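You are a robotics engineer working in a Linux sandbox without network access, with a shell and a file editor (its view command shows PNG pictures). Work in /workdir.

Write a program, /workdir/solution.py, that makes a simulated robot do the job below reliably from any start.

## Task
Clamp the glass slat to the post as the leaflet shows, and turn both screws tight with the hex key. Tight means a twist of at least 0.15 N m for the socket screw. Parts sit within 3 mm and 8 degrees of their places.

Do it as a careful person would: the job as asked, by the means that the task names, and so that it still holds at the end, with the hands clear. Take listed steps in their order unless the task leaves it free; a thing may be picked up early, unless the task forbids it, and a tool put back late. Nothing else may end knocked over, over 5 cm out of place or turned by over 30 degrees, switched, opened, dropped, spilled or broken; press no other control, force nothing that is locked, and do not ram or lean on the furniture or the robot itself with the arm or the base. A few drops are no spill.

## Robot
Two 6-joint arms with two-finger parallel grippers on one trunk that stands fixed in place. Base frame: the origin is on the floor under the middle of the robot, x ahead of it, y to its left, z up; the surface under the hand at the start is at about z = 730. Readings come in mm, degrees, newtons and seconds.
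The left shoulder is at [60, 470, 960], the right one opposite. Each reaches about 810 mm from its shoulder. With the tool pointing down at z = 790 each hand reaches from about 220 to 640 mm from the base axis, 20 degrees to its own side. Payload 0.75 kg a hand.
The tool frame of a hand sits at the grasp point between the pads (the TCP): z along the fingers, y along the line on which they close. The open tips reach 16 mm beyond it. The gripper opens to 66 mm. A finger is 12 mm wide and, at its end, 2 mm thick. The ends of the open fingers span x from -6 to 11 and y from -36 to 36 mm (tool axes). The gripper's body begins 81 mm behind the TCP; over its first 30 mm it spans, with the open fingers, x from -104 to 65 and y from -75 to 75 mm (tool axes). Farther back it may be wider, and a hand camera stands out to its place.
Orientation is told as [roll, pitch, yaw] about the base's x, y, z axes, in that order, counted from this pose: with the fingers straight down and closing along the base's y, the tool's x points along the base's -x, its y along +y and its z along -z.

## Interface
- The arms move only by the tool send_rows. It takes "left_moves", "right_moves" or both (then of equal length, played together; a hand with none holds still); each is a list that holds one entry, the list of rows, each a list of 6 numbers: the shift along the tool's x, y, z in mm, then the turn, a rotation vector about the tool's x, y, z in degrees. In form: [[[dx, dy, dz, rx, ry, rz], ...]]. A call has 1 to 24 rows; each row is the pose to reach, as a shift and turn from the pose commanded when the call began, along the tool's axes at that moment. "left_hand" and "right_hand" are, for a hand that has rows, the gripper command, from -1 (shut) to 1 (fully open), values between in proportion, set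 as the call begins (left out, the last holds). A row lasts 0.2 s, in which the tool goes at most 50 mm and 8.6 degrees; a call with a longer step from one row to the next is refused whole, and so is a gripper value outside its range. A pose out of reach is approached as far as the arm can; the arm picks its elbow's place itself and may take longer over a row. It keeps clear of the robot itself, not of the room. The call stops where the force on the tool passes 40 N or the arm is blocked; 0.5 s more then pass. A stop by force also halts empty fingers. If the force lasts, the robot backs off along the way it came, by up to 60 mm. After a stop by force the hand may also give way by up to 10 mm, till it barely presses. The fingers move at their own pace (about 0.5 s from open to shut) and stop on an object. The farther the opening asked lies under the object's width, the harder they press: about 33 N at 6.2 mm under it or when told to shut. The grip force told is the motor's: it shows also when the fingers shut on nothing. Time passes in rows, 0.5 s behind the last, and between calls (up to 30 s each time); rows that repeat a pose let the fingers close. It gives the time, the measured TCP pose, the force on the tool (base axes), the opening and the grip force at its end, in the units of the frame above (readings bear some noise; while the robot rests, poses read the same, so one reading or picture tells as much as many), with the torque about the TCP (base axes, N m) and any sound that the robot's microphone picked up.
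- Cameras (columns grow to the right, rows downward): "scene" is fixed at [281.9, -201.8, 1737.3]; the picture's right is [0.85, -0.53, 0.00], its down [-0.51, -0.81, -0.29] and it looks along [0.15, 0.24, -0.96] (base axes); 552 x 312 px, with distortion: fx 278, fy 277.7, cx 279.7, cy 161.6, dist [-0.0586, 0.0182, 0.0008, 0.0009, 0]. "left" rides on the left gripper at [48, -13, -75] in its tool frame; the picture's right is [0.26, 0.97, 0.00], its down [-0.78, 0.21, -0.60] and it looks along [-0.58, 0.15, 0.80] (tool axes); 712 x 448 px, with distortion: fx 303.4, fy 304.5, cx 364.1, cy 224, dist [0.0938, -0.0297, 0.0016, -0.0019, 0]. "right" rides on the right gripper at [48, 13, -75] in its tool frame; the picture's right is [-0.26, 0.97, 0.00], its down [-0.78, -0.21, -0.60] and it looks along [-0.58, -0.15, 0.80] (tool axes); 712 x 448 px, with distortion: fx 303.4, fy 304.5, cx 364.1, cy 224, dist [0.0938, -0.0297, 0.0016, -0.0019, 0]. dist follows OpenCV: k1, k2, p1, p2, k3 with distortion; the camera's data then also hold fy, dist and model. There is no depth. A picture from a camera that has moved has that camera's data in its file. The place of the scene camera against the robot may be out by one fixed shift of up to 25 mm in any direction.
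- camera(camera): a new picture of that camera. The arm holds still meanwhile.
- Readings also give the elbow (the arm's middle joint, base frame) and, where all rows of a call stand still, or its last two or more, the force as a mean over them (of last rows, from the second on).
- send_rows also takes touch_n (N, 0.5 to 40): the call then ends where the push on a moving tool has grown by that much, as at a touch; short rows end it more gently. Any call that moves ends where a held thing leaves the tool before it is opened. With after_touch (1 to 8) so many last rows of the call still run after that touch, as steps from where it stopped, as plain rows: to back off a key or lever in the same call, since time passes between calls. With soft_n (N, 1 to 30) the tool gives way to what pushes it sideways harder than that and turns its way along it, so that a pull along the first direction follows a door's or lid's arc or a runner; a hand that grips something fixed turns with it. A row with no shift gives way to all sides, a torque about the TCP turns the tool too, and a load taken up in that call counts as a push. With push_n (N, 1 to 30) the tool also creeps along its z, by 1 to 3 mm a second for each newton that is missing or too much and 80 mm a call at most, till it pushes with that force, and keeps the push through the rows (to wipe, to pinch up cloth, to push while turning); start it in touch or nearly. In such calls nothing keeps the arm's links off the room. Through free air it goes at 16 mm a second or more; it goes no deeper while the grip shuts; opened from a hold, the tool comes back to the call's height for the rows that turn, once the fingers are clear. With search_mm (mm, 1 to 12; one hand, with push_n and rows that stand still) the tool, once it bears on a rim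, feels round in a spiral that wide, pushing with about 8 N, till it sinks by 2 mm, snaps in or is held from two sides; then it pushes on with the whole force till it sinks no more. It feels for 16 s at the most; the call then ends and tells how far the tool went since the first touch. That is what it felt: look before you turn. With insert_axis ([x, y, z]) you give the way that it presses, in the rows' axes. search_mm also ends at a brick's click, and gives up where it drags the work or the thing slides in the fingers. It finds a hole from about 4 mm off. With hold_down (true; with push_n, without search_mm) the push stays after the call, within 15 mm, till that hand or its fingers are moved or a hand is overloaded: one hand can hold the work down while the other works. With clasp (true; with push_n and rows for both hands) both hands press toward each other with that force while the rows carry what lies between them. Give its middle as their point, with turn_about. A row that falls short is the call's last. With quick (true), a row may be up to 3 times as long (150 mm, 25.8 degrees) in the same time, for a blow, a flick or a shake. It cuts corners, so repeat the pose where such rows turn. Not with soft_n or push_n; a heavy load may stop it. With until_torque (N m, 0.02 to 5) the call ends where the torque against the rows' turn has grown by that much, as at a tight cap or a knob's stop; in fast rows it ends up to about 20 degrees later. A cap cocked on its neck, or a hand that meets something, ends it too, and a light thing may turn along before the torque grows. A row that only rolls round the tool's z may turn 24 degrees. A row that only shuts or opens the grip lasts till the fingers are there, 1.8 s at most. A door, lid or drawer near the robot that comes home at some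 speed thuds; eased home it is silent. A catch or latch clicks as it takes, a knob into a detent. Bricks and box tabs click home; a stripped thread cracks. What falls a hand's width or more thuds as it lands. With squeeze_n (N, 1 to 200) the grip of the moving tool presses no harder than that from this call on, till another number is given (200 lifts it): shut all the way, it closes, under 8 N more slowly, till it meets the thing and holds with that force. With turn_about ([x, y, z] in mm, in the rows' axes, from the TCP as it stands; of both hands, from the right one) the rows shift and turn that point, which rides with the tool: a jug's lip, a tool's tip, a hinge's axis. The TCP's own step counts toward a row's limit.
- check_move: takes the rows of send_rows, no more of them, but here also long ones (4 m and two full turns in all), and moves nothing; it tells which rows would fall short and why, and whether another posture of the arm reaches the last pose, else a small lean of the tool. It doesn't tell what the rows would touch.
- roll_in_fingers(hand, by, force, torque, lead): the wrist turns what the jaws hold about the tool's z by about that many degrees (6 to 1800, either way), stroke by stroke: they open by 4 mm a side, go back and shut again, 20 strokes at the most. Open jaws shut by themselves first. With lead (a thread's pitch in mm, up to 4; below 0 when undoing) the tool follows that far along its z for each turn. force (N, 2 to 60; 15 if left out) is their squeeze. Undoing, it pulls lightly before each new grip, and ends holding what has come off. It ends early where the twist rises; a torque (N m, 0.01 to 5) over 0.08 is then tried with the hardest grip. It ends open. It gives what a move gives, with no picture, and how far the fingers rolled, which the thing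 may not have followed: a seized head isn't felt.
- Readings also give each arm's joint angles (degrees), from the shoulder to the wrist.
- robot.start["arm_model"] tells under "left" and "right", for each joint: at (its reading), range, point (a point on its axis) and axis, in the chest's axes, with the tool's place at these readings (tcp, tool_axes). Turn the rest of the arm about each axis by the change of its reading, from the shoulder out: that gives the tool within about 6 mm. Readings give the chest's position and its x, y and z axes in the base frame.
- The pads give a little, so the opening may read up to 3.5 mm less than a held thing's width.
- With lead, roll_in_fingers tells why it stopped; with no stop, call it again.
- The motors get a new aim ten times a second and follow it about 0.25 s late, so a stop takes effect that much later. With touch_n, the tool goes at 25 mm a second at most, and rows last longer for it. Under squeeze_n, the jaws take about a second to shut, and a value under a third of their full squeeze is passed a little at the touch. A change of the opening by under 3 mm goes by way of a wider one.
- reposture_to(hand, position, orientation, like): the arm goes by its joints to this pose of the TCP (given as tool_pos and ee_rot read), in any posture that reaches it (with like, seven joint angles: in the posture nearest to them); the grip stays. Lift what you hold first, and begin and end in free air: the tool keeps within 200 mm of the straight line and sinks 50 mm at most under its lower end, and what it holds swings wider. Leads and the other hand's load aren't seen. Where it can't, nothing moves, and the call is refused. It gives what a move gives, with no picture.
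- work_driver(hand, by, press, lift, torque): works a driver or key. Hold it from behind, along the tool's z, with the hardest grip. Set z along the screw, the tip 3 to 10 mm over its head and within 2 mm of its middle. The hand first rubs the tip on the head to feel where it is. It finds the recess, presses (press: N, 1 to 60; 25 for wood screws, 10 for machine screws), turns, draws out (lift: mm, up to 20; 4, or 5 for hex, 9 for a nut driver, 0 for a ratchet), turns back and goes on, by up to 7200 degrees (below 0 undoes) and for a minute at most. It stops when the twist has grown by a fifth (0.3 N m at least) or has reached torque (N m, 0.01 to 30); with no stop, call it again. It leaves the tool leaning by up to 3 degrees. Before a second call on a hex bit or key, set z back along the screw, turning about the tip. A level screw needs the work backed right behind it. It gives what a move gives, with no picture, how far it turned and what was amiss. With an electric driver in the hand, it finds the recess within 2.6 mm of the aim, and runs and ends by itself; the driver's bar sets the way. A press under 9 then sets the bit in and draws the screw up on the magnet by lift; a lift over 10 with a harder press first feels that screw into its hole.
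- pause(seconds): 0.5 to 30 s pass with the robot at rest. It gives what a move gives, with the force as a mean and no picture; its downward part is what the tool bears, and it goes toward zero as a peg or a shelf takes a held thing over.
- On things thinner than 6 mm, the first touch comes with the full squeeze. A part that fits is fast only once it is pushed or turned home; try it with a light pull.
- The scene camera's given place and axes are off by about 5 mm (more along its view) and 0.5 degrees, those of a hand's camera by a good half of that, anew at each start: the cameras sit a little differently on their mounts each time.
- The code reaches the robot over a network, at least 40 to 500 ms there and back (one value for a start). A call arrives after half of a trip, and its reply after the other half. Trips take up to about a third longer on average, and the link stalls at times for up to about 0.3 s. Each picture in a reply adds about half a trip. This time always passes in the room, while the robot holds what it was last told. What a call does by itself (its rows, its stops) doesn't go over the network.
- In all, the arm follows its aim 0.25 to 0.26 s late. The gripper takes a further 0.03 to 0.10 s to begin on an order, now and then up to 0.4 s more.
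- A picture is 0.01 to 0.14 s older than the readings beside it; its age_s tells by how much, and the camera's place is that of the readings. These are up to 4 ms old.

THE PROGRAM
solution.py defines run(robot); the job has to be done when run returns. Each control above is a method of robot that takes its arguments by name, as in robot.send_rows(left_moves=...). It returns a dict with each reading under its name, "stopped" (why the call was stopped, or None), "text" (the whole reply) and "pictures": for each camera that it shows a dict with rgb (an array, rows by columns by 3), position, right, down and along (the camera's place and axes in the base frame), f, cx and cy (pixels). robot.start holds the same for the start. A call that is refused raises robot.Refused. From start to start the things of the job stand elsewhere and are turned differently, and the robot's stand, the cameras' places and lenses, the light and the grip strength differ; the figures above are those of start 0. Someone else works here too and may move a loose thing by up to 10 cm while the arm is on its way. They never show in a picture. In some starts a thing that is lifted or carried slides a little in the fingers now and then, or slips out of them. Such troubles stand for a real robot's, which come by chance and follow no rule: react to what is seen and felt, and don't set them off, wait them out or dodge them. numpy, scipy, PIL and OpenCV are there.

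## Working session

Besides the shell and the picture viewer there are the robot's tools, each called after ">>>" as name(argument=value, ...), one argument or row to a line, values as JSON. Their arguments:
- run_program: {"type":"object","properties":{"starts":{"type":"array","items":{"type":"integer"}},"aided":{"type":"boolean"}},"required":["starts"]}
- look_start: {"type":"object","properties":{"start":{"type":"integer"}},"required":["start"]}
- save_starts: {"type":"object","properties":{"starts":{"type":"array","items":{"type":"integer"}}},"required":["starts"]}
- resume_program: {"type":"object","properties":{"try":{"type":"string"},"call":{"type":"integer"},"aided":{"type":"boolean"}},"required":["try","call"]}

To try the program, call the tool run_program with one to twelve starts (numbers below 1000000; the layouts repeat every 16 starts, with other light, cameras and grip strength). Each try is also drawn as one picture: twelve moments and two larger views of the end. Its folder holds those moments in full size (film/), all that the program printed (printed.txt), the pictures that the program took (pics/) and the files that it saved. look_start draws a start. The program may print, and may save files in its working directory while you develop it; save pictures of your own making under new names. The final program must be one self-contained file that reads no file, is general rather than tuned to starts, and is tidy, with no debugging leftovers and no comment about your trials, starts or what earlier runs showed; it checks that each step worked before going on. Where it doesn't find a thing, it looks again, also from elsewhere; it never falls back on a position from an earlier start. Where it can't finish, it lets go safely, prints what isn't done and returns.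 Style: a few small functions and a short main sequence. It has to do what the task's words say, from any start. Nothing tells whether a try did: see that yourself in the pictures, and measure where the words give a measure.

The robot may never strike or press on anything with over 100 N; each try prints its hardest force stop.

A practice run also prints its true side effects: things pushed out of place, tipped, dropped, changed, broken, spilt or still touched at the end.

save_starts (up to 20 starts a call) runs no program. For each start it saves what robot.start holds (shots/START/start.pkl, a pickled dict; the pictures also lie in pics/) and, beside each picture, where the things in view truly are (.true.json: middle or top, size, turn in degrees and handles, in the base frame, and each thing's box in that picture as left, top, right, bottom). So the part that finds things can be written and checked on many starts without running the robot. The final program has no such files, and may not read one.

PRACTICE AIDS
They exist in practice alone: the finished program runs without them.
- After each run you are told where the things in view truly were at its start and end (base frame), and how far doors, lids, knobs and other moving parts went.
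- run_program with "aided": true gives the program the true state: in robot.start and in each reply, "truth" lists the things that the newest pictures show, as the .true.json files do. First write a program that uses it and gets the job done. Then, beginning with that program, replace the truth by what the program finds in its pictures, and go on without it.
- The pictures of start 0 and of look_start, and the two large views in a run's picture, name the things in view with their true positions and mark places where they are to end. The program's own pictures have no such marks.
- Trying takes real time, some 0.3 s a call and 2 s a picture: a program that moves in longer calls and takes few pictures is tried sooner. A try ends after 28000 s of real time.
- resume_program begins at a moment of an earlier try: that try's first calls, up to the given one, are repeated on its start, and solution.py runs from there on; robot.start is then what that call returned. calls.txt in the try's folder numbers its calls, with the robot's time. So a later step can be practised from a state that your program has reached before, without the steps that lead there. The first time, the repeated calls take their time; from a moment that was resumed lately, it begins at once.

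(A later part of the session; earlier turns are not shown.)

```bash
cd /workdir; cat src/a_geometry.py src/b_vision.py src/c_shapes.py
```

```text
"""Clamp the glass slat to the post, and turn both screws tight with the hex key.

The arms are soft and read their poses badly, so they are first gauged by sight against the jig, and every part is
then located by fitting its edges to the hand cameras' pictures. The left hand has to reach all the work from
straight above: both hands slide the job board before the left arm, and slide it back when the job is done.
"""
import copy
import re
from contextlib import suppress

import cv2
import numpy as np
from scipy.spatial.transform import Rotation

from devtools import dbg, snap, mark  #DBG
cv2.setNumThreads(1)
X, Y, Z = np.eye(3)


# ---------------------------------------------------------------- poses (4 x 4, mm)

def turn(axis, degrees):
    return cv2.Rodrigues(np.radians(np.asarray(axis, float) * degrees))[0]


def pose(position=(0, 0, 0), rotation=np.eye(3)):
    T = np.eye(4)
    T[:3, :3], T[:3, 3] = rotation, position
    return T


def flat(x, y, z, yaw=0.0):
    return pose((x, y, z), turn(Z, yaw))


def inv(T):
    return pose(-T[:3, :3].T @ T[:3, 3], T[:3, :3].T)


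def carry(T, points):
    return np.asarray(points, float) @ T[:3, :3].T + T[:3, 3]


def unit(v):
    return v / (np.linalg.norm(v, axis=-1, keepdims=True) + 1e-12)


def yaw_of(T):
    return np.degrees(np.arctan2(T[1, 0], T[0, 0]))


def bearing(start, end):
    return np.degrees(np.arctan2(end[1] - start[1], end[0] - start[0]))


def tilt_of(T):
    return np.degrees(np.arccos(np.clip(T[2, 2], -1, 1)))


def wrap(degrees, period=360):
    return (degrees + period / 2) % period - period / 2


def twist(T, goal):
    """Shift (mm) and turn (degrees, about T's origin, in base axes) that lead from T to goal."""
    spin = Rotation.from_matrix(goal[:3, :3] @ T[:3, :3].T).as_rotvec(degrees=True)
    return np.r_[goal[:3, 3] - T[:3, 3], spin]


def moved(T, by):
    by = np.r_[by, 0, 0, 0]
    return pose(T[:3, 3] + by[:3], turn(by[3:6], 1) @ T[:3, :3])
from a_geometry import *


# ---------------------------------------------------------------- shapes and their fit to a picture

class Shape:
    """Sample points on the edges of a rigid thing, and the blocks that hide what lies behind it.
    due: so many points are expected to show, and a pose that hides them counts for less."""

    def __init__(self, spacing=3.0, due=0):
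        self.spacing, self.due, self.blocks = spacing, due, []
        self.edges = np.zeros((0, 14))          # point, tangent, two face normals, rounding, weight

    def add(self, points, tangents, face_a, face_b, rounding=0.0, weight=1.0):
        n = len(points)
        columns = [np.broadcast_to(np.asarray(v, float), (n, 3)) for v in (points, tangents, face_a, face_b)]
        self.edges = np.vstack([self.edges, np.hstack(columns + [np.full((n, 2), (rounding, weight))])])
        return self

    def line(self, a, b, face_a, face_b, rounding=0.0, weight=1.0, count=None):
        a, b = np.array(a, float), np.array(b, float)
        count = count or max(2, round(np.linalg.norm(b - a) / self.spacing))
        points = a + (b - a) * ((np.arange(count) + 0.5) / count)[:, None]
        return self.add(points, unit(b - a), face_a, face_b, rounding, weight)

    def box(self, low, high, rounding=0.0, weight=1.0):
        self.blocks.append((np.add(low, 0.3 * rounding), np.subtract(high, 0.3 * rounding)))
        ends = np.array([low, high], float) + [[rounding], [-rounding]]
        for k in range(3):
            i, j = (k + 1) % 3, (k + 2) % 3
            for u in (0, 1):
                for v in (0, 1):
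                    a = np.zeros(3)
                    a[i], a[j], a[k] = ends[u, i], ends[v, j], ends[0, k]
                    b = a + np.eye(3)[k] * (ends[1, k] - ends[0, k])
                    self.line(a, b, np.eye(3)[i] * (2 * u - 1), np.eye(3)[j] * (2 * v - 1), rounding, weight)
        return self

    def ring(self, centre, radius, face=Z, outer=False, weight=1.0, count=20):
        """The rim of a hole, or with outer the end of a rod."""
        angle = np.arange(count) * 2 * np.pi / count
        out = np.c_[np.cos(angle), np.sin(angle), np.zeros(count)]
        return self.add(centre + radius * out, np.cross(Z, out), face, out if outer else face, 0, weight)

    def rod(self, low, high, radius):
        for side in (radius, -radius):
            self.line(low * Z, high * Z, 0 * Z, 0 * Z, side)
        return self

    def core(self, low, high, *halves):
        """Blocks without edges, inside a rod."""
        self.blocks += [(np.array([-x, -y, low]), np.array([x, y, high])) for x, y in zip(halves, halves[::-1])]
        return self

    def done(self, *skin):
        """Finish the shape with some points that show its colour."""
        self.skin, self.points = np.array(skin, float), self.edges[:, :3]
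        self.low, self.high = self.points.min(0), self.points.max(0)
        self.middle, self.radius = (self.low + self.high) / 2, np.linalg.norm(self.high - self.low) / 2
        return self

    def weigh(self, factor, where):
        """Count so much more, or less, on the edges whose points (x, y, z) pass the test."""
        self.edges[where(*self.edges[:, :3].T), 13] *= factor
        return self

    def gap(self, T, points):
        """How near the points come to the shape's footprint at T."""
        return (abs(carry(inv(T), points) - self.middle) - (self.high - self.low) / 2)[:, :2].max(1).min()

    def holds(self, T, points, margin=0.0):
        """Whether any of the points is inside the shape at T, or within margin beside it."""
        points, margin = carry(inv(T), np.atleast_2d(points)), (margin, margin, 0)
        return any(((low - margin < points) & (points < high + margin)).all(1).any() for low, high in self.blocks)

    def outline(self, eye):
        """Points and tangents of the edges as they show from eye, and their weights (0: hidden)."""
        point, tangent, face_a, face_b = (self.edges[:, i:i + 3] for i in (0, 3, 6, 9))
        rounding, weight = self.edges[:, 12], self.edges[:, 13]
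        view = unit(eye - point)
        a, b = (face_a * view).sum(1), (face_b * view).sum(1)
        rod = ~face_a.any(1)
        across, middle = unit(np.cross(tangent, view)), unit(face_a + face_b)
        across *= np.where((across * middle).sum(1) < 0, -1, 1)[:, None]
        crease = (a > 0) & (b > 0)
        point = point + rounding[:, None] * np.where(crease[:, None], middle, across)
        shown = rod | (np.maximum(a, b) > 0.05)
        sharp = np.interp(crease * rounding, (0.5, 1.5, 3, 3.5), (1, 0.2, 0.2, 0))
        return point, tangent, weight * shown * sharp * ~self.hides(eye, point)

    def hides(self, eye, points, margin=-0.25):
        hidden = np.zeros(len(points), bool)
        step = 1 / (eye - points + 1e-9)
        for low, high in self.blocks:
            a, b = (low - margin - points) * step, (high + margin - points) * step
            enter, leave = np.minimum(a, b).max(1), np.maximum(a, b).min(1)
            hidden |= (enter < leave) & (leave > 0) & (enter < 1)
        return hidden


class View:
    """A picture, the pose of its camera, and which pixels show the room rather than the fingers."""

    def __init__(self, picture, camera=None):
        self.rgb = np.asarray(picture["rgb"], np.float32)
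        self.focal = np.array([picture["f"], picture.get("fy", picture["f"])])
        self.centre = np.array([picture["cx"], picture["cy"]])
        self.dist = np.array(picture.get("dist", np.zeros(5)), float)
        axes = np.array([picture["right"], picture["down"], picture["along"]], float).T
        self.camera = pose(picture["position"], Rotation.from_matrix(axes).as_matrix()) if camera is None else camera
        self.free = np.ones(self.rgb.shape[:2], np.uint8)
        self.tone = cv2.GaussianBlur(60 * np.log(self.rgb + 25), (0, 0), 0.7)

    def tint(self, colour):
        return colour(*np.moveaxis(self.rgb + 8, -1, 0)) & (self.free > 0)

    def only(self, mask):
        """The same view with no edges but those of the mask."""
        view = copy.copy(self)
        view.tone = cv2.GaussianBlur(np.float32(mask) * 60, (0, 0), 1.5)[..., None].repeat(2, 2)
        return view

    def without(self, others):
        """The same view, blind along the edges of the others (shape, pose)."""
        view = copy.copy(self)
        view.free = self.free.copy()
        for shape, T in others:
            _, pixels, normals, _ = self.edges_of(shape, T, [other for other in others if other[1] is not T])
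            along = 5 * normals[:, ::-1] * (1, -1)
            cv2.polylines(view.free, np.int32(np.stack([pixels - along, pixels + along], 1).round()), False, 0, 4)
        return view

    def project(self, points):
        p = carry(inv(self.camera), points)
        xy = np.clip(p[..., :2] / np.maximum(p[..., 2:], 1), -1.7, 1.7)
        x, y = xy[..., 0], xy[..., 1]
        k1, k2, p1, p2, k3 = self.dist
        r = x * x + y * y
        gain = 1 + r * (k1 + r * (k2 + r * k3))
        bent = np.stack([x * gain + 2 * p1 * x * y + p2 * (r + 2 * x * x),
                         y * gain + p1 * (r + 2 * y * y) + 2 * p2 * x * y], -1)
        return np.where((r < 2.5)[..., None] & (p[..., 2:] > 1), bent * self.focal + self.centre, -99)

    def rays(self, pixels):
        seen = (np.asarray(pixels, float).reshape(-1, 1, 2) - self.centre) / self.focal
        xy = cv2.undistortPoints(seen, np.eye(3), self.dist).reshape(-1, 2)
        return unit(np.c_[xy, np.ones(len(xy))] @ self.camera[:3, :3].T)

    def sample(self, image, pixels, mode=cv2.INTER_LINEAR):
        grid = np.asarray(pixels, np.float32)
        if len(grid) == 0:
            return np.zeros(0)
        found = cv2.remap(image, grid.reshape(len(grid), -1, 2), None, mode)
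        return found.reshape(grid.shape[:-1] + image.shape[2:])

    def shows(self, pixels, border=4):
        inside = ((pixels > border) & (pixels < np.array(self.free.shape[::-1]) - 1 - border)).all(-1)
        return inside & (self.sample(self.free, pixels, cv2.INTER_NEAREST) > 0)

    def open_to(self, points, others, margin=0.3):
        """Which of the points none of the others (shape, pose) hides."""
        free, margin = np.ones(len(points), bool), np.array([margin, margin, 0.3])
        for other, place in others:
            free &= ~other.hides(carry(inv(place), self.camera[:3, 3]), carry(inv(place), points), margin)
        return free

    def edges_of(self, shape, T, others=(), through=False):
        """The shape's visible edge points in the room, their pixels, normals in the picture and weights."""
        points, tangents, weight = shape.outline(carry(inv(T), self.camera[:3, 3]))
        points, tangents = carry(T, points), tangents @ T[:3, :3].T
        pixels = self.project(points)
        along = self.project(points + 0.5 * tangents) - pixels
        keep = (weight > 0) & (self.shows(pixels) | through & (pixels[:, 0] != -99)) & (np.linalg.norm(along, axis=1) > 0.08)
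        keep &= self.open_to(points, others)
        return points[keep], pixels[keep], unit(along[keep]) @ [[0, 1], [-1, 0]], weight[keep]

    def steps(self, pixels, normals, reach):
        """Offsets along the normals, and how sharply the picture changes across each."""
        offsets = np.arange(-reach - 1, reach + 1.01, 0.5)
        line = pixels[:, None] + offsets[:, None] * normals[:, None]
        side = normals[:, None] @ [[0, 1.5], [-1.5, 0]]
        tone = sum(self.sample(self.tone, line + k * side) for k in (-1, 0, 1)) / 3
        change = np.sqrt(((tone[:, 2:] - tone[:, :-2]) ** 2).mean(2))
        return offsets[1:-1], change * self.shows(line[:, 1:-1], 2)

    def match(self, pixels, normals, reach):
        """For each edge point, the offset to the likeliest edge of the picture, and its strength."""
        offsets, change = self.steps(pixels, normals, reach)
        left, mid, right = change[:, :-2], change[:, 1:-1], change[:, 2:]
        peak = (mid >= left) & (mid > right) & (left > 0) & (right > 0)
        strength = peak * mid ** 2 / (mid ** 2 + 6)
        best = (strength * mid ** 0.3 * np.exp(-(offsets[1:-1] / reach) ** 2)).argmax(1)
        at = np.arange(len(best)), best
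        bend = np.minimum(left[at] - 2 * mid[at] + right[at], -1e-6)
        return offsets[1:-1][best] + np.clip(0.25 * (left[at] - right[at]) / bend, -0.3, 0.3), strength[at]

    def slopes(self, points, normals, origin):
        """How far each edge point moves along its normal per mm and per degree of a twist about origin."""
        here = self.project(points)
        shift = np.stack([((self.project(points + 0.1 * e) - here) * normals).sum(1) for e in (X, Y, Z)], 1) * 10
        return np.c_[shift, np.radians(np.cross(points - origin, shift))]

    def fit(self, shape, guess, spread, others=(), reaches=(8, 6, 4, 3, 2, 2), start=None):
        """The pose near guess (spread: its covariance) that lays the shape on the picture's edges, and the
        share of its visible edges that are found."""
        prior = np.linalg.inv(spread + 1e-6 * np.eye(6))
        T = guess if start is None else start
        for reach in reaches:
            points, pixels, normals, weight = self.edges_of(shape, T, others)
            if len(points) < 8:
                return guess, 0.0
            offset, strength = self.match(pixels, normals, reach)
            slope, step = self.slopes(points, normals, T[:3, 3]), np.zeros(6)
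            for scale in (0.6, 0.4, 0.25):
                trust = weight * strength / (1 + ((offset - slope @ step) / (scale * reach)) ** 2) ** 2 * 2 / reach
                step = np.linalg.solve(slope.T @ (trust[:, None] * slope) + prior,
                                       slope.T @ (trust * offset) + prior @ twist(T, guess))
            T = moved(T, step)
        hit = strength * (abs(offset - slope @ step) < 1.2)
        return T, (weight * hit).sum() / (weight.sum() + 3 + max(0, shape.due - weight.sum()) / 2)

    def best_fit(self, shape, guess, spread, starts, others=(), reaches=(8, 6, 4, 3, 2, 2)):
        return max((self.fit(shape, guess, spread, others, reaches, start) for start in starts), key=lambda fit: fit[1])

    def sweep(self, shape, T, others=(), reach=30):
        """T shifted across the view to where its outline best meets the picture's edges."""
        points, pixels, normals, weight = self.edges_of(shape, T, others)
        if len(points) < 8:
            return T
        offsets, change = self.steps(pixels, normals, 1.5 * reach)
        change = cv2.GaussianBlur(change ** 2 / (change ** 2 + 12), (0, 0), sigmaX=2.5, sigmaY=0.01)
        axis = np.arange(-reach, reach + 1, 1.5)
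        shifts = np.stack(np.meshgrid(axis, axis), -1).reshape(-1, 2)
        column = np.clip(np.rint((shifts @ normals.T - offsets[0]) * 2).astype(int), 0, len(offsets) - 1)
        score = change[np.arange(len(points)), column] @ weight * (1 - 0.1 * (shifts ** 2).sum(1) / reach ** 2)
        middle = np.median(pixels, 0)
        a, b = self.rays([middle, middle + shifts[score.argmax()]])
        return moved(T, (b - a) * np.median(np.linalg.norm(points - self.camera[:3, 3], axis=1)))

    def creases(self, grain):
        """How plain an edge is near each cell of grain pixels, for eight directions of its normal."""
        dx, dy = (cv2.Sobel(self.tone, cv2.CV_32F, *order, scale=1 / 8) for order in ((1, 0), (0, 1)))
        xx, yy, xy = (dx * dx).mean(2), (dy * dy).mean(2), (dx * dy).mean(2)
        angle, plain = np.arctan2(2 * xy, xx - yy) / 2, self.free * (xx + yy) / (xx + yy + 6)
        plain[[0, -1]] = plain[:, [0, -1]] = 0
        maps = [cv2.dilate(plain * np.cos(angle - k * np.pi / 8) ** 8, np.ones((grain + 1, grain + 1))) for k in range(8)]
        return np.array([cv2.blur(np.float32(one), (grain + 1, grain + 1))[::grain, ::grain] for one in maps])

    def scan(self, shape, rests, middle, reach, tint):
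        """Rough poses of a shape that lies in one of the rests within reach of middle, the likeliest first."""
        grain = int(np.clip(shape.radius / 12, 2, 6))
        creases, tint, found = self.creases(grain), cv2.blur(np.float32(tint), (3, 3))[::grain, ::grain], []
        offsets = square(5 * grain + 15, 1.3 * grain)

        def cells(points):
            at = np.rint(self.project(points + offsets[:, None]) / grain).astype(int)
            return np.clip(at[..., 1], 0, len(tint) - 1), np.clip(at[..., 0], 0, tint.shape[1] - 1)

        for spot in square(reach, 10 * grain + 30) + (*middle[:2], 0):
            origin = spot + (0, 0, rests[0][2, 3])
            outside = (abs(self.project(origin) - self.centre) > self.centre + 30).any()
            if outside or np.linalg.norm(origin - self.camera[:3, 3]) > 480:
                continue
            for rest in rests:
                T = moved(rest, spot)
                colour = tint[cells(carry(T, shape.skin))].mean(1)
                if colour.max() < 0.2:
                    continue
                points, _, normals, weight = self.edges_of(shape, T, through=True)
                if len(points) > 8:
                    points, normals, weight = (v[::1 + len(v) // 70] for v in (points, normals, weight))
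                    bins = np.rint(np.arctan2(normals[:, 1], normals[:, 0]) * 8 / np.pi).astype(int) % 8
                    score = creases[(bins, *cells(points))] @ weight / weight.sum() * (0.2 + colour)
                    found.append((score.max(), moved(T, offsets[score.argmax()])))
        return [T for _, T in sorted(found, key=lambda one: -one[0])]


def square(half, step):
    axis = np.arange(-(half // step), half // step + 1) * step
    return np.stack(np.meshgrid(axis, axis, 0.0), -1).reshape(-1, 3)


def spread(*sigmas):
    return np.diag(np.square(np.array(sigmas, float)))


def swing(T, frame, *sigmas):
    """The covariance of T that comes of shifts along, and turns about, the axes of a frame."""
    lever = np.eye(6)
    lever[:3, 3:] = np.radians(np.cross(np.eye(3), T[:3, 3] - frame[:3, 3])).T
    lever = lever @ np.kron(np.eye(2), frame[:3, :3])
    return lever @ spread(*sigmas) @ lever.T
from b_vision import *

# ---------------------------------------------------------------- the things (x away from the robot as assembled)

TABLE, BOARD = 730.0, 742.0
CLAMPS = (-62, 62)                                          # along the post
HOLES = (45.3, 15.1, -15.1, -45.3)                          # along the rack


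def jig_shape():
    shape = Shape(6).box((-85, -145, 0), (85, 145, 18), 2.2)
    shape.spacing = 4
    for side in (-1, 1):
        for x0, x1, y0, y1, top in ((-57.5, -44.5, 47.6, 76.5, 34), (10.4, 24.5, 92, 112, 29),
                                    (65.5, 79.6, 92, 112, 29), (31, 59, 115.7, 131.6, 29)):
            shape.box((x0, min(side * y0, side * y1), 18), (x1, max(side * y0, side * y1), top), weight=0.6)
    return shape


def post_shape():
    shape = Shape(5).box((-20, -115, 0), (20, 115, 40), 1.9)
    shape.spacing = 3
    for y in CLAMPS:
        shape.box((-45.9, y - 21.9, 0), (-20, y + 21.9, 20), 0.3).box((-77.9, y - 21.9, 0), (-46, y + 21.9, 10), 0.3)
        shape.ring((-33, y, 20), 4.2).ring((-62, y, 10), 4.4)
    return shape


def finger_shape(width):
    shape = Shape()
    for side in (-1, 1):
        y = side * width / 2
        shape.line((8.5, y, 15.2), (-1.2, y, 15.2), X, X, count=8, weight=2)
        shape.line((-1.2, y, 15.2), (-19.2, y + side * 4.96, -35), X, X, count=25)
        shape.line((8.5, y + side * 2.3, 15.2), (16.1, y + side * 18.1, -22), X, X, count=25)
    return shape


FINGER_HULLS = [np.array(corners, float) for corners in (
    [(8.5, 0, 15.2), (8.5, 2.3, 15.2), (-1.2, 0, 15.2), (-1.2, 2.3, 15.2), (-19.2, 5, -35), (-27, 7, -57),
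     (20, 25, -40), (20, 7, -40), (10, 8, -57)],
    [(22, 6, -42), (22, 27, -42), (25, 6, -50), (25, 27, -50), (25, 6, -58), (25, 27, -58), (20, 6, -64),
     (20, 27, -64), (20, 7, -38), (20, 27, -38), (0, 8, -60)])]
JIG = jig_shape().done(*[(x, y, 18) for x in (-72, -20) for y in (-125, -30, 30, 125)])
POST = post_shape().done((0, -90, 40), (0, 0, 40), (0, 90, 40), (-60, -50, 10), (-60, 50, 10))
PLATE = Shape(6).box((-85, -145, 0), (85, 145, 18), 2.2)
COVER = (Shape(2.5).box((-13, -22, 0), (12, 22, 20), 0.3).box((-45, -22, 9.7), (-13, 22, 20), 0.3)
         .box((-44, -20, 4.3), (-14, 20, 9.7), weight=0.7).ring((0, 0, 20), 4.45, weight=2)
         .weigh(0.15, lambda x, y, z: (abs(x + 13) < 0.5) & (z > 9.5))
         .done((0, -14, 20), (0, 14, 20), (-30, -12, 20), (-30, 12, 20)))
PAD = (Shape(2.5).box((-14.82, -19.82, 0.1), (14.82, 19.82, 5.9)).ring((0, 0, 5.9), 4.8)
       .done((-9, -13, 6), (9, -13, 6), (-9, 13, 6), (9, 13, 6)))
GLASS = (Shape(4).box((-29, -105, 0), (29, 105, 8)).ring((14.5, -62, 8), 5, weight=2).ring((14.5, 62, 8), 5, weight=2)
         .done(*[(x, y, 8) for x in (-20, 20) for y in (-95, -30, 30, 95)]))
PIN = (Shape(1.5).rod(1.2, 23.8, 3.9).ring((0, 0, 25), 2.85, outer=True, count=12).ring((0, 0, 1), 3.9, -Z, True)
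       .core(1.5, 24.5, 2.6).done(*[(0, 0, z) for z in (4, 10, 16, 22)]))
SCREW = (Shape(1.5).rod(1, 26, 3.9).rod(26, 34, 6.4).ring((0, 0, 34), 6.3, outer=True)
         .ring((0, 0, 0.8), 3.55, -Z, True).core(1.5, 26.3, 2.6).core(26.3, 33.7, 5.6)
         .done((0, 0, 4), (0, 0, 12), (0, 0, 20), (3, 3, 30), (-3, -3, 30)))
HELD_SCREW = (Shape(1.5, 90).rod(1, 26, 3.9).rod(26, 34, 6.4).ring((0, 0, 34), 6.4, outer=True)     # with what shows from near by
              .ring((0, 0, 34), 3.3, weight=2, count=12).ring((0, 0, 26.2), 6.4, -Z, True).ring((0, 0, 0.8), 3.55, -Z, True)
              .core(1.5, 26.3, 2.6).core(26.3, 33.7, 5.8, 4.4, 2.4))
KEY = (Shape(2.5).box((-9, -38, 90), (9, 38, 108), 5.5).rod(0, 90, 3.2).weigh(5, lambda x, y, z: abs(y) > 32.2)
       .done((0, -28, 99), (0, 0, 99), (0, 28, 99)))
SHAFT = Shape(2).rod(0, 82, 3.2).done((0, 0, 40))
STAND = Shape(3).box((-18, -18, 0), (18, 18, 45)).done((-10, -10, 45), (10, 10, 45), (0, 0, 20))
RIDGE = Shape(2).box((-3.9, -17.8, 0), (3.9, 17.8, 4)).done((0, -10, 4), (0, 0, 4), (0, 10, 4))
RACK = Shape(4).box((-14, -65, 0), (14, 65, 11))
for hole in HOLES:
    RACK.ring((0, hole, 11), 4.5, count=12)
RACK.done((0, -58, 11), (0, -30, 11), (0, 0, 11), (0, 30, 11), (0, 58, 11))
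RESTS = (Shape(4).box((-201, 195, 0), (-189, 235, 12)).box((-61, 195, 0), (-49, 235, 12))       # of the glass and the pads
         .box((-204, 301, 0), (-186, 329, 7.9)).box((-134, 301, 0), (-116, 329, 7.9)).done((0, 0, 0)))
SLAB = Shape(5).box((-270, -430, -12), (130, 430, 0))
LYING = {PIN: (pose((0, 0, 4), turn(Y, -90)), [(-18, 0, 8), (-12.5, 0, 8)]),       # fallen over: pose, grips (x, yaw, width)
         SCREW: (pose((0, 0, 3.3), turn(Y, -83)), [(-26.3, 0, 13), (-13, 0, 8)]),
         KEY: (pose((0, 0, 3), turn(Y, -86.5)), [(-56, 0, 6.5), (-99, 90, 18)])}


def is_orange(red, green, blue):
    return (red > 1.85 * green) & (red > 2 * blue)


def is_reddish(red, green, blue):
    return red > 1.45 * green


def is_yellow(red, green, blue):
    return (green > 1.65 * blue) & (green > 0.66 * red)


def is_wood(red, green, blue):
    return (red > 1.4 * blue) & (red < 1.7 * green)


def is_green(red, green, blue):
    return green > 1.12 * red


def is_dark(red, green, blue):
    return (np.maximum(red, green) < 80) & (red < 1.4 * blue)


def is_grey(red, green, blue):
    return (red < 1.5 * blue) & (green < 1.15 * red)
```

```bash
cd /workdir; cat src/d_arm.py src/e_bench.py
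```

```text
from c_shapes import *

# ---------------------------------------------------------------- an arm (joint angles in degrees)

UPPER, FORE, HAND, BEND = 305.85, 300.0, 199.7, 11.227
DOWN = np.diag([-1.0, 1, -1])
TIP = np.array([3.2, 0, 15.2])                              # between the ends of the fingers, in tool axes
SAG = np.array([0, 0.3, 0.13, 0.68, 0.27, 0]) / 100         # per mm that the hand's weight acts beside a joint
PLAY = np.array([0.18, 0.11, 0.53, 0.16, 0.3, 0.24])        # by which a joint trails its aim
GIVE = np.array([0.03, 0.03, 0.02, 0.05, 0.05, 0]) / 100    # the same for each newton of a load
SHOULDER, ROLL = np.eye(6)[[1, 5]]


class Trouble(Exception):
    """The job cannot go on."""


class Mishap(Trouble):
    """A step went wrong in a way that a fresh try may mend."""


def chain(q):
    """The tool's pose from the shoulder, the joints' axes, and a point on each."""
    base = turn(Z, q[0])
    elbow = base @ turn(Y, q[1] + BEND) @ (0, 0, UPPER)
    fore = base @ turn(Y, q[1] + q[2] - 90)
    wrist = elbow + FORE * fore[:, 0]
    hand = fore @ turn(X, q[3]) @ turn(Y, q[4])
    tool = pose(wrist + HAND * hand[:, 0], hand @ turn(X, q[5]) @ turn(Y, 90))
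    axes = np.array([Z, base[:, 1], base[:, 1], fore[:, 0], hand[:, 1], hand[:, 0]])
    return tool, axes, np.array([0 * Z, 0 * Z, elbow, wrist, wrist, wrist])


def joints(T, reach=604.0):
    x, y, z = wrist = T[:3, 3] - HAND * T[:3, 2]
    span = min(np.linalg.norm(wrist), reach)
    base = np.degrees(np.arctan2(y, x))
    rise = np.arctan2(np.hypot(x, y), z) - np.arccos((UPPER ** 2 + span ** 2 - FORE ** 2) / (2 * UPPER * span))
    fold = np.arccos((span ** 2 - UPPER ** 2 - FORE ** 2) / (2 * UPPER * FORE))
    hand = (turn(Z, base) @ turn(Y, np.degrees(rise + fold) - 90)).T @ T[:3, :3] @ turn(Y, -90)
    wrist_angles = (np.arctan2(hand[1, 0], -hand[2, 0]), np.arccos(np.clip(hand[0, 0], -1, 1)),
                    np.arctan2(hand[0, 1], hand[0, 2]))
    return np.r_[base, np.degrees(rise) - BEND, np.degrees(fold) + BEND, np.degrees(wrist_angles)]


def sag_and_play(q, load):
    tool, axes, points = chain(q)
    lever, torque = ((axes * np.cross(carry(tool, (0, 0, z)) - points, -force)).sum(1) for z, force in ((-90, Z), (10, load)))
    return SAG * lever + GIVE * torque, PLAY + SHOULDER * 0.0022 * abs(lever) + 0.25 * GIVE * abs(torque)


def hand_at(point, yaw, lean=0.0, spot=TIP):
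    """The tool pose with its spot at point; at yaw 0 it closes along y and leans its fingers toward +x."""
    rotation = turn(Z, yaw) @ turn(Y, -lean) @ DOWN
    return pose(np.asarray(point) - rotation @ spot, rotation)


class Arm:
    def __init__(self, robot, side):
        self.robot, self.side, self.sign = robot, side, 1 if side == "left" else -1
        self.shoulder = np.array([60.0, 470 * self.sign, 960])
        self.error = np.zeros(9)                            # joint offsets and a shift: from readings to the room
        self.heading = np.zeros(6)                          # the way each joint last went, -1 to 1
        self.load = 0 * Z                                   # the force that the hand exerts (N)
        self.cargo, self.held, self.span = None, None, 0    # what it holds, its pose in the hand, its width
        self.read(robot.start)
        self.anchor()
        mount = pose((48, -13 * self.sign, -75), turn(Z, -90 - 14.84 * self.sign) @ turn(X, 36.62) @ turn(Z, 180))
        view, fingers = View(robot.start["pictures"][side], mount), finger_shape(self.width)
        starts = [view.sweep(fingers, pose(depth * mount[:3, 2])) for depth in range(-9, 10, 3)]
        self.mount = inv(view.best_fit(fingers, pose(), spread(3, 3, 3, 0.3, 0.3, 0.3), starts)[0]) @ mount

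    def read(self, reply):
        rotation = Rotation.from_euler("xyz", reply[self.side + "_ee_rot"], degrees=True).as_matrix() @ DOWN
        self.q = joints(pose(reply[self.side + "_tool_pos"] - self.shoulder, rotation))
        self.width, self.squeeze = reply[self.side + "_width"], reply[self.side + "_grasp_force"]
        self.force, self.torque = np.array(reply[self.side + "_force"]), reply[self.side + "_moment"][2]
        if self.cargo:
            self.cargo.place = self.tool @ self.held

    def hold(self, thing, T):
        """Note that the thing is in the hand, and now at T."""
        self.cargo, self.held, thing.place = thing, inv(self.tool) @ T, T

    def anchor(self):
        """Reckon the motors' aim anew from where the arm stands."""
        sag, play = sag_and_play(self.q, self.load)
        self.aim = self.q - sag + play * self.heading

    def place(self, q):
        return moved(chain(q + self.error[:6])[0], self.shoulder + self.error[6:])

    def solve(self, T):
        return joints(moved(T, -self.shoulder - self.error[6:]), 597) - self.error[:6]

    @property
    def tool(self):
        return self.place(self.q)

    def strain(self, T):
        """Above 0 where the pose is out of reach, and the lower the more at ease the arm is there."""
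        q = self.solve(T)
        span = np.linalg.norm(T[:3, 3] - HAND * T[:3, 2] - self.shoulder - self.error[6:])
        palm = carry(chain(q)[0], (0, 0, -90)) + self.shoulder
        trunk = min(222 + 28 * min(1, 1.5 * abs(T[0, 1])) - palm[0], 680 - abs(palm[1]))
        return max(span - 592, 230 - span, trunk, 2 * (abs(q[5]) - 163), 2 * (18 - q[4]), 2 * (q[4] - 118), abs(q[3]) - 85)

    def route(self, *goals, pace=45.0):
        """The motors' aims that take the tool through the goals on straight lines."""
        q, aims = self.q, []
        for goal in goals:
            first, last, start = q, self.solve(goal), self.place(q)
            way = twist(start, goal)[:3]
            count = int(max(np.linalg.norm(way) / pace, np.linalg.norm(last - first) / 9)) + 1
            for share in np.arange(1, count + 1) / count:
                before = q
                q = self.solve(pose(start[:3, 3] + share * way, self.place(first + share * (last - first))[:3, :3]))
                self.heading = np.clip(self.heading + (q - before) / 0.2, -1, 1)
                sag, play = sag_and_play(q, self.load)
                aims.append(q - sag + play * self.heading)
        return aims

    def send(self, aims=(), opening=None, **options):
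        drive({self: list(aims) or [self.aim]}, {self: opening}, **options)

    def move(self, *goals, pace=45.0, opening=None):
        self.send(self.route(*goals, pace=pace), opening)
        self.anchor()

    def shift(self, change, rows=4):
        """Turn the joints evenly by a small change, their play taken up on the way."""
        heading = np.clip(self.heading + change / 0.12, -1, 1)
        change = change + 0.8 * sag_and_play(self.q, self.load)[1] * (heading - self.heading)
        self.heading = heading
        self.send([self.aim + change * (row + 1) / rows for row in range(rows)])

    def roll(self, angle, pace=22, **options):
        """Turn the last joint alone to this angle."""
        change = angle - self.aim[5]
        rows = int(abs(change) / pace) + 1
        self.heading[5] = np.sign(change)
        self.send([self.aim + ROLL * change * (row + 1) / rows for row in range(rows)], **options)

    def slacken(self):
        """Note that the motors aim at the very pose in which the arm stands."""
        self.heading = np.clip(np.divide(*sag_and_play(self.q, self.load)), -1, 1)
        self.aim = self.q

    def slopes(self, q, point):
        """The twist of the tool about a point in the room for a degree of each joint."""
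        _, axes, points = chain(q + self.error[:6])
        return np.c_[np.radians(np.cross(axes, point - self.shoulder - self.error[6:] - points)), axes].T

    def miss(self, goal, spot=TIP):
        return twist(self.tool @ pose(spot), goal @ pose(spot))

    def correction(self, goal, spot, leeway):
        """The small joint change that best brings the tool to goal, reversing as few joints as it can."""
        slopes, miss = self.slopes(self.q, carry(self.tool, spot)) / leeway[:, None], self.miss(goal, spot) / leeway
        cost = np.full(6, 0.3)
        for _ in range(3):
            change = np.linalg.solve(slopes.T @ slopes + np.diag(cost), slopes.T @ miss)
            cost = 0.2 + sag_and_play(self.q, self.load)[1] * (1.3 - self.heading * np.sign(change)) / (abs(change) + 0.03)
        return change

    def grip(self, opening, **options):
        self.send([self.aim] * 3, opening, **options)

    def look(self):
        """A view from the hand's camera, with the fingers marked as hiding the room."""
        view = View(self.robot.camera(camera=self.side)["pictures"][self.side], self.mount)
        for side in (-1, 1):
            for hull in FINGER_HULLS:
                corners = carry(inv(self.mount), (hull + (0, self.width / 2, 0)) * (1, side, 1))
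                xy = corners[:, :2] / corners[:, 2:]
                pixels = xy * (1 + 0.07 * np.minimum((xy ** 2).sum(1, keepdims=True), 1)) * view.focal + view.centre
                cv2.fillConvexPoly(view.free, cv2.convexHull(np.int32(pixels.round())), 0)
        view.free = cv2.erode(view.free, np.ones((5, 5), np.uint8))
        view.camera = self.tool @ self.mount
        return view


def drive(routes, openings=None, pace=48, **options):
    """Play the routes of one or both arms together, in rows as short as the robot asks for."""
    count = max(map(len, routes.values()))
    paths = {arm: [arm.aim, *aims, *[aims[-1]] * (count - len(aims))] for arm, aims in routes.items()}
    rows = []
    for i in range(count):
        steps = [twist(chain(path[i])[0], chain(path[i + 1])[0]) for path in paths.values()]
        most = 8.2 if any((path[i] - path[i + 1])[:5].any() for path in paths.values()) else 23
        parts = int(max(max(np.linalg.norm(step[:3]) / pace, np.linalg.norm(step[3:]) / most) for step in steps)) + 1
        rows += [{arm: path[i] + (path[i + 1] - path[i]) * (k + 1) / parts for arm, path in paths.items()}
                 for k in range(parts)]
    for first in range(0, len(rows), 24):
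        batch, call = rows[first:first + 24], dict(options)
        for arm in routes:
            start = inv(chain(arm.aim)[0])
            call[arm.side + "_moves"] = [[twist(pose(), start @ chain(row[arm])[0]).tolist() for row in batch]]
            if (openings or {}).get(arm) is not None:
                call[arm.side + "_hand"] = float(np.clip(openings[arm] / 33 - 1, -1, 1))
        reply = arm.robot.send_rows(**call)
        short = max(map(float, re.findall(r"short by ([\d.]+) mm", reply["text"])), default=0)
        stop = reply["stopped"] or (short > 8 and "a pose was out of reach")
        for arm in (arm, arm.other):
            arm.aim = batch[-1].get(arm, arm.aim)
            if arm in routes or stop:
                arm.read(reply)
            if stop:
                arm.slacken()
                arm.anchor()
        if stop:
            raise Mishap(stop)
from d_arm import *

# ---------------------------------------------------------------- finding the jig, and gauging the arms by it


def parking(arm):
    return hand_at((330, 480 * arm.sign, 990), -20 * arm.sign)


def vantage(arm, point, distance, yaw, lean=0.0):
    """A pose within reach from which the hand's camera has the point just short of the fingertips."""
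    for more in (*range(0, 60, 5), -15, -25, -35):
        T = hand_at(point, yaw, lean + more, arm.mount[:3, 3] + distance * unit(np.array([-0.33, 0.09 * arm.sign, 1])))
        if arm.strain(T) < 0:
            return T
    return None


def rough_jig(view):
    """Where the jig's plate covers the most orange and the least of anything else that is lit; or None."""
    votes = np.where(view.tint(is_orange), 1.0, -0.5 * (view.rgb.max(2) > 90) * view.free).astype(np.float32)
    best, grid = (1500, None), square(440, 4)
    for yaw in range(-20, 21, 2):
        points = carry(flat(500, 0, BOARD + 18, yaw), grid)
        plan = view.sample(votes, view.project(points).reshape(221, 221, 2))
        score = cv2.boxFilter(plan, -1, (43, 73), normalize=False)
        best = max(best, (score.max() * 3, flat(*points[score.argmax(), :2], BOARD, yaw)), key=lambda one: one[0])
    return best[1]


def sight_jig(view, guess, shift, degrees, others=()):
    """The jig's pose as the view has it, starting from the outline of its orange plate."""
    doubt, plate = swing(guess, view.camera, *[shift] * 3, *[degrees] * 3), view.only(view.tint(is_orange))
    rough, _ = plate.fit(PLATE, guess, doubt, others, (30, 20, 14, 9), plate.sweep(PLATE, guess, others, 60))
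    return view.best_fit(JIG, guess, doubt, (rough, guess), others)


class Gauge:
    """Sights of the jig (arm, joints, the jig from the camera, which of its poses), and the arms' errors that they tell."""

    FAR = [(-20, 30, *stance) for stance in ((10, 10, 330), (45, 0, 290), (85, 5, 300), (55, 25, 260), (-20, 15, 280),
                                             (25, -10, 250), (70, 15, 330), (0, 25, 300), (35, 10, 350))]
    NEAR = [(-20, 0, 10, 0, 290), (-170, 0, 5, 0, 280), (-130, 90, 40, 0, 250), (40, -40, -30, 0, 250), (0, -40, 85, 0, 260),
            (0, 0, -120, 0, 280), (-130, -70, -25, 0, 260), (30, 50, 30, 0, 270)]

    def __init__(self, arms):
        self.mounts, self.jigs, self.sights = {arm: arm.mount for arm in arms}, [], []

    def solve(self):
        """Set the arms' errors, the cameras' tilts and the jig's poses so that all sights agree."""
        usual = np.r_[[0.6, 0.4, 0.5, 2.5, 2.5, 2.5, 4, 4, 4, 0.25, 0.25, 0.15] * 2, [50, 50, 5] * len(self.jigs)]
        values, arms, rough = 0 * usual, list(self.mounts), self.jigs
        for turn_number in range(8):
            for arm, own in zip(arms, values[:24].reshape(2, 12)):
                arm.error, arm.mount = own[:9], pose(TIP, turn(own[9:], 1)) @ pose(-TIP) @ self.mounts[arm]
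            self.jigs = [moved(T, (x, y, 0, 0, 0, yaw)) for T, (x, y, yaw) in zip(rough, values[24:].reshape(-1, 3))]
            slopes, misses = [np.diag(1 / usual)], [-values / usual]
            for arm, q, seen, which in self.sights:
                tool, jig, slope, first = arm.place(q), self.jigs[which], np.zeros((6, len(usual))), 12 * arms.index(arm)
                tilts = np.c_[np.radians(np.cross(tool[:3, :3].T, jig[:3, 3] - carry(tool, TIP))), tool[:3, :3].T].T
                slope[:, first:first + 12] = np.c_[arm.slopes(q, jig[:3, 3]), np.eye(6)[:, :3], tilts]
                slope[:, 24 + 3 * which:27 + 3 * which] = -np.eye(6)[:, [0, 1, 5]]
                miss, noise = twist(tool @ arm.mount @ seen, jig), np.repeat([0.3, 0.1], 3)
                noise = noise * (1 + (turn_number > 2) * (miss / noise / 2) ** 2) ** 0.25
                slopes.append(slope / noise[:, None])
                misses.append(miss / noise)
            values = values + np.linalg.lstsq(np.vstack(slopes), np.concatenate(misses), rcond=None)[0]

    def look_round(self, arm, stances):
        """Look at the jig from the stances (x, y, yaw, lean, distance); tell how many sights that gave."""
        known = 0
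        for x, y, yaw, lean, distance in stances:
            stand = vantage(arm, carry(self.jigs[-1], (x, y * arm.sign, 18)), distance, -yaw * arm.sign, lean)
            if stand is None or known >= 6:
                continue
            arm.move(stand)
            view = arm.look()
            seen, found = sight_jig(view, self.jigs[-1], *((5, 1.5) if known else (10, 4)))
            if found < 0.62 and not self.sights and rough_jig(view) is not None:
                self.jigs[-1] = rough_jig(view)
                seen, found = sight_jig(view, self.jigs[-1], 10, 4)
            dbg(arm.side, found, twist(self.jigs[-1], seen))  #DBG
            if found > 0.62:
                self.sights.append((arm, arm.q, inv(view.camera) @ seen, len(self.jigs) - 1))
                self.solve()
                known += 1
        return known


def calibrate(robot, arms):
    """Find the jig, and gauge both arms by it."""
    drive({arm: arm.route(moved(arm.tool, (0, 0, max(0, 1000 - arm.tool[2, 3]))), parking(arm)) for arm in arms})
    gauge, jig = Gauge(arms), rough_jig(View(robot.camera(camera="scene")["pictures"]["scene"]))
    if jig is None:
        raise Trouble("the jig is not to be seen")
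    gauge.jigs.append(jig)
    for arm in arms:
        if gauge.look_round(arm, Gauge.FAR) < 4:
            raise Trouble(f"the {arm.side} camera cannot make out the jig")
        arm.move(parking(arm))
    return gauge
```

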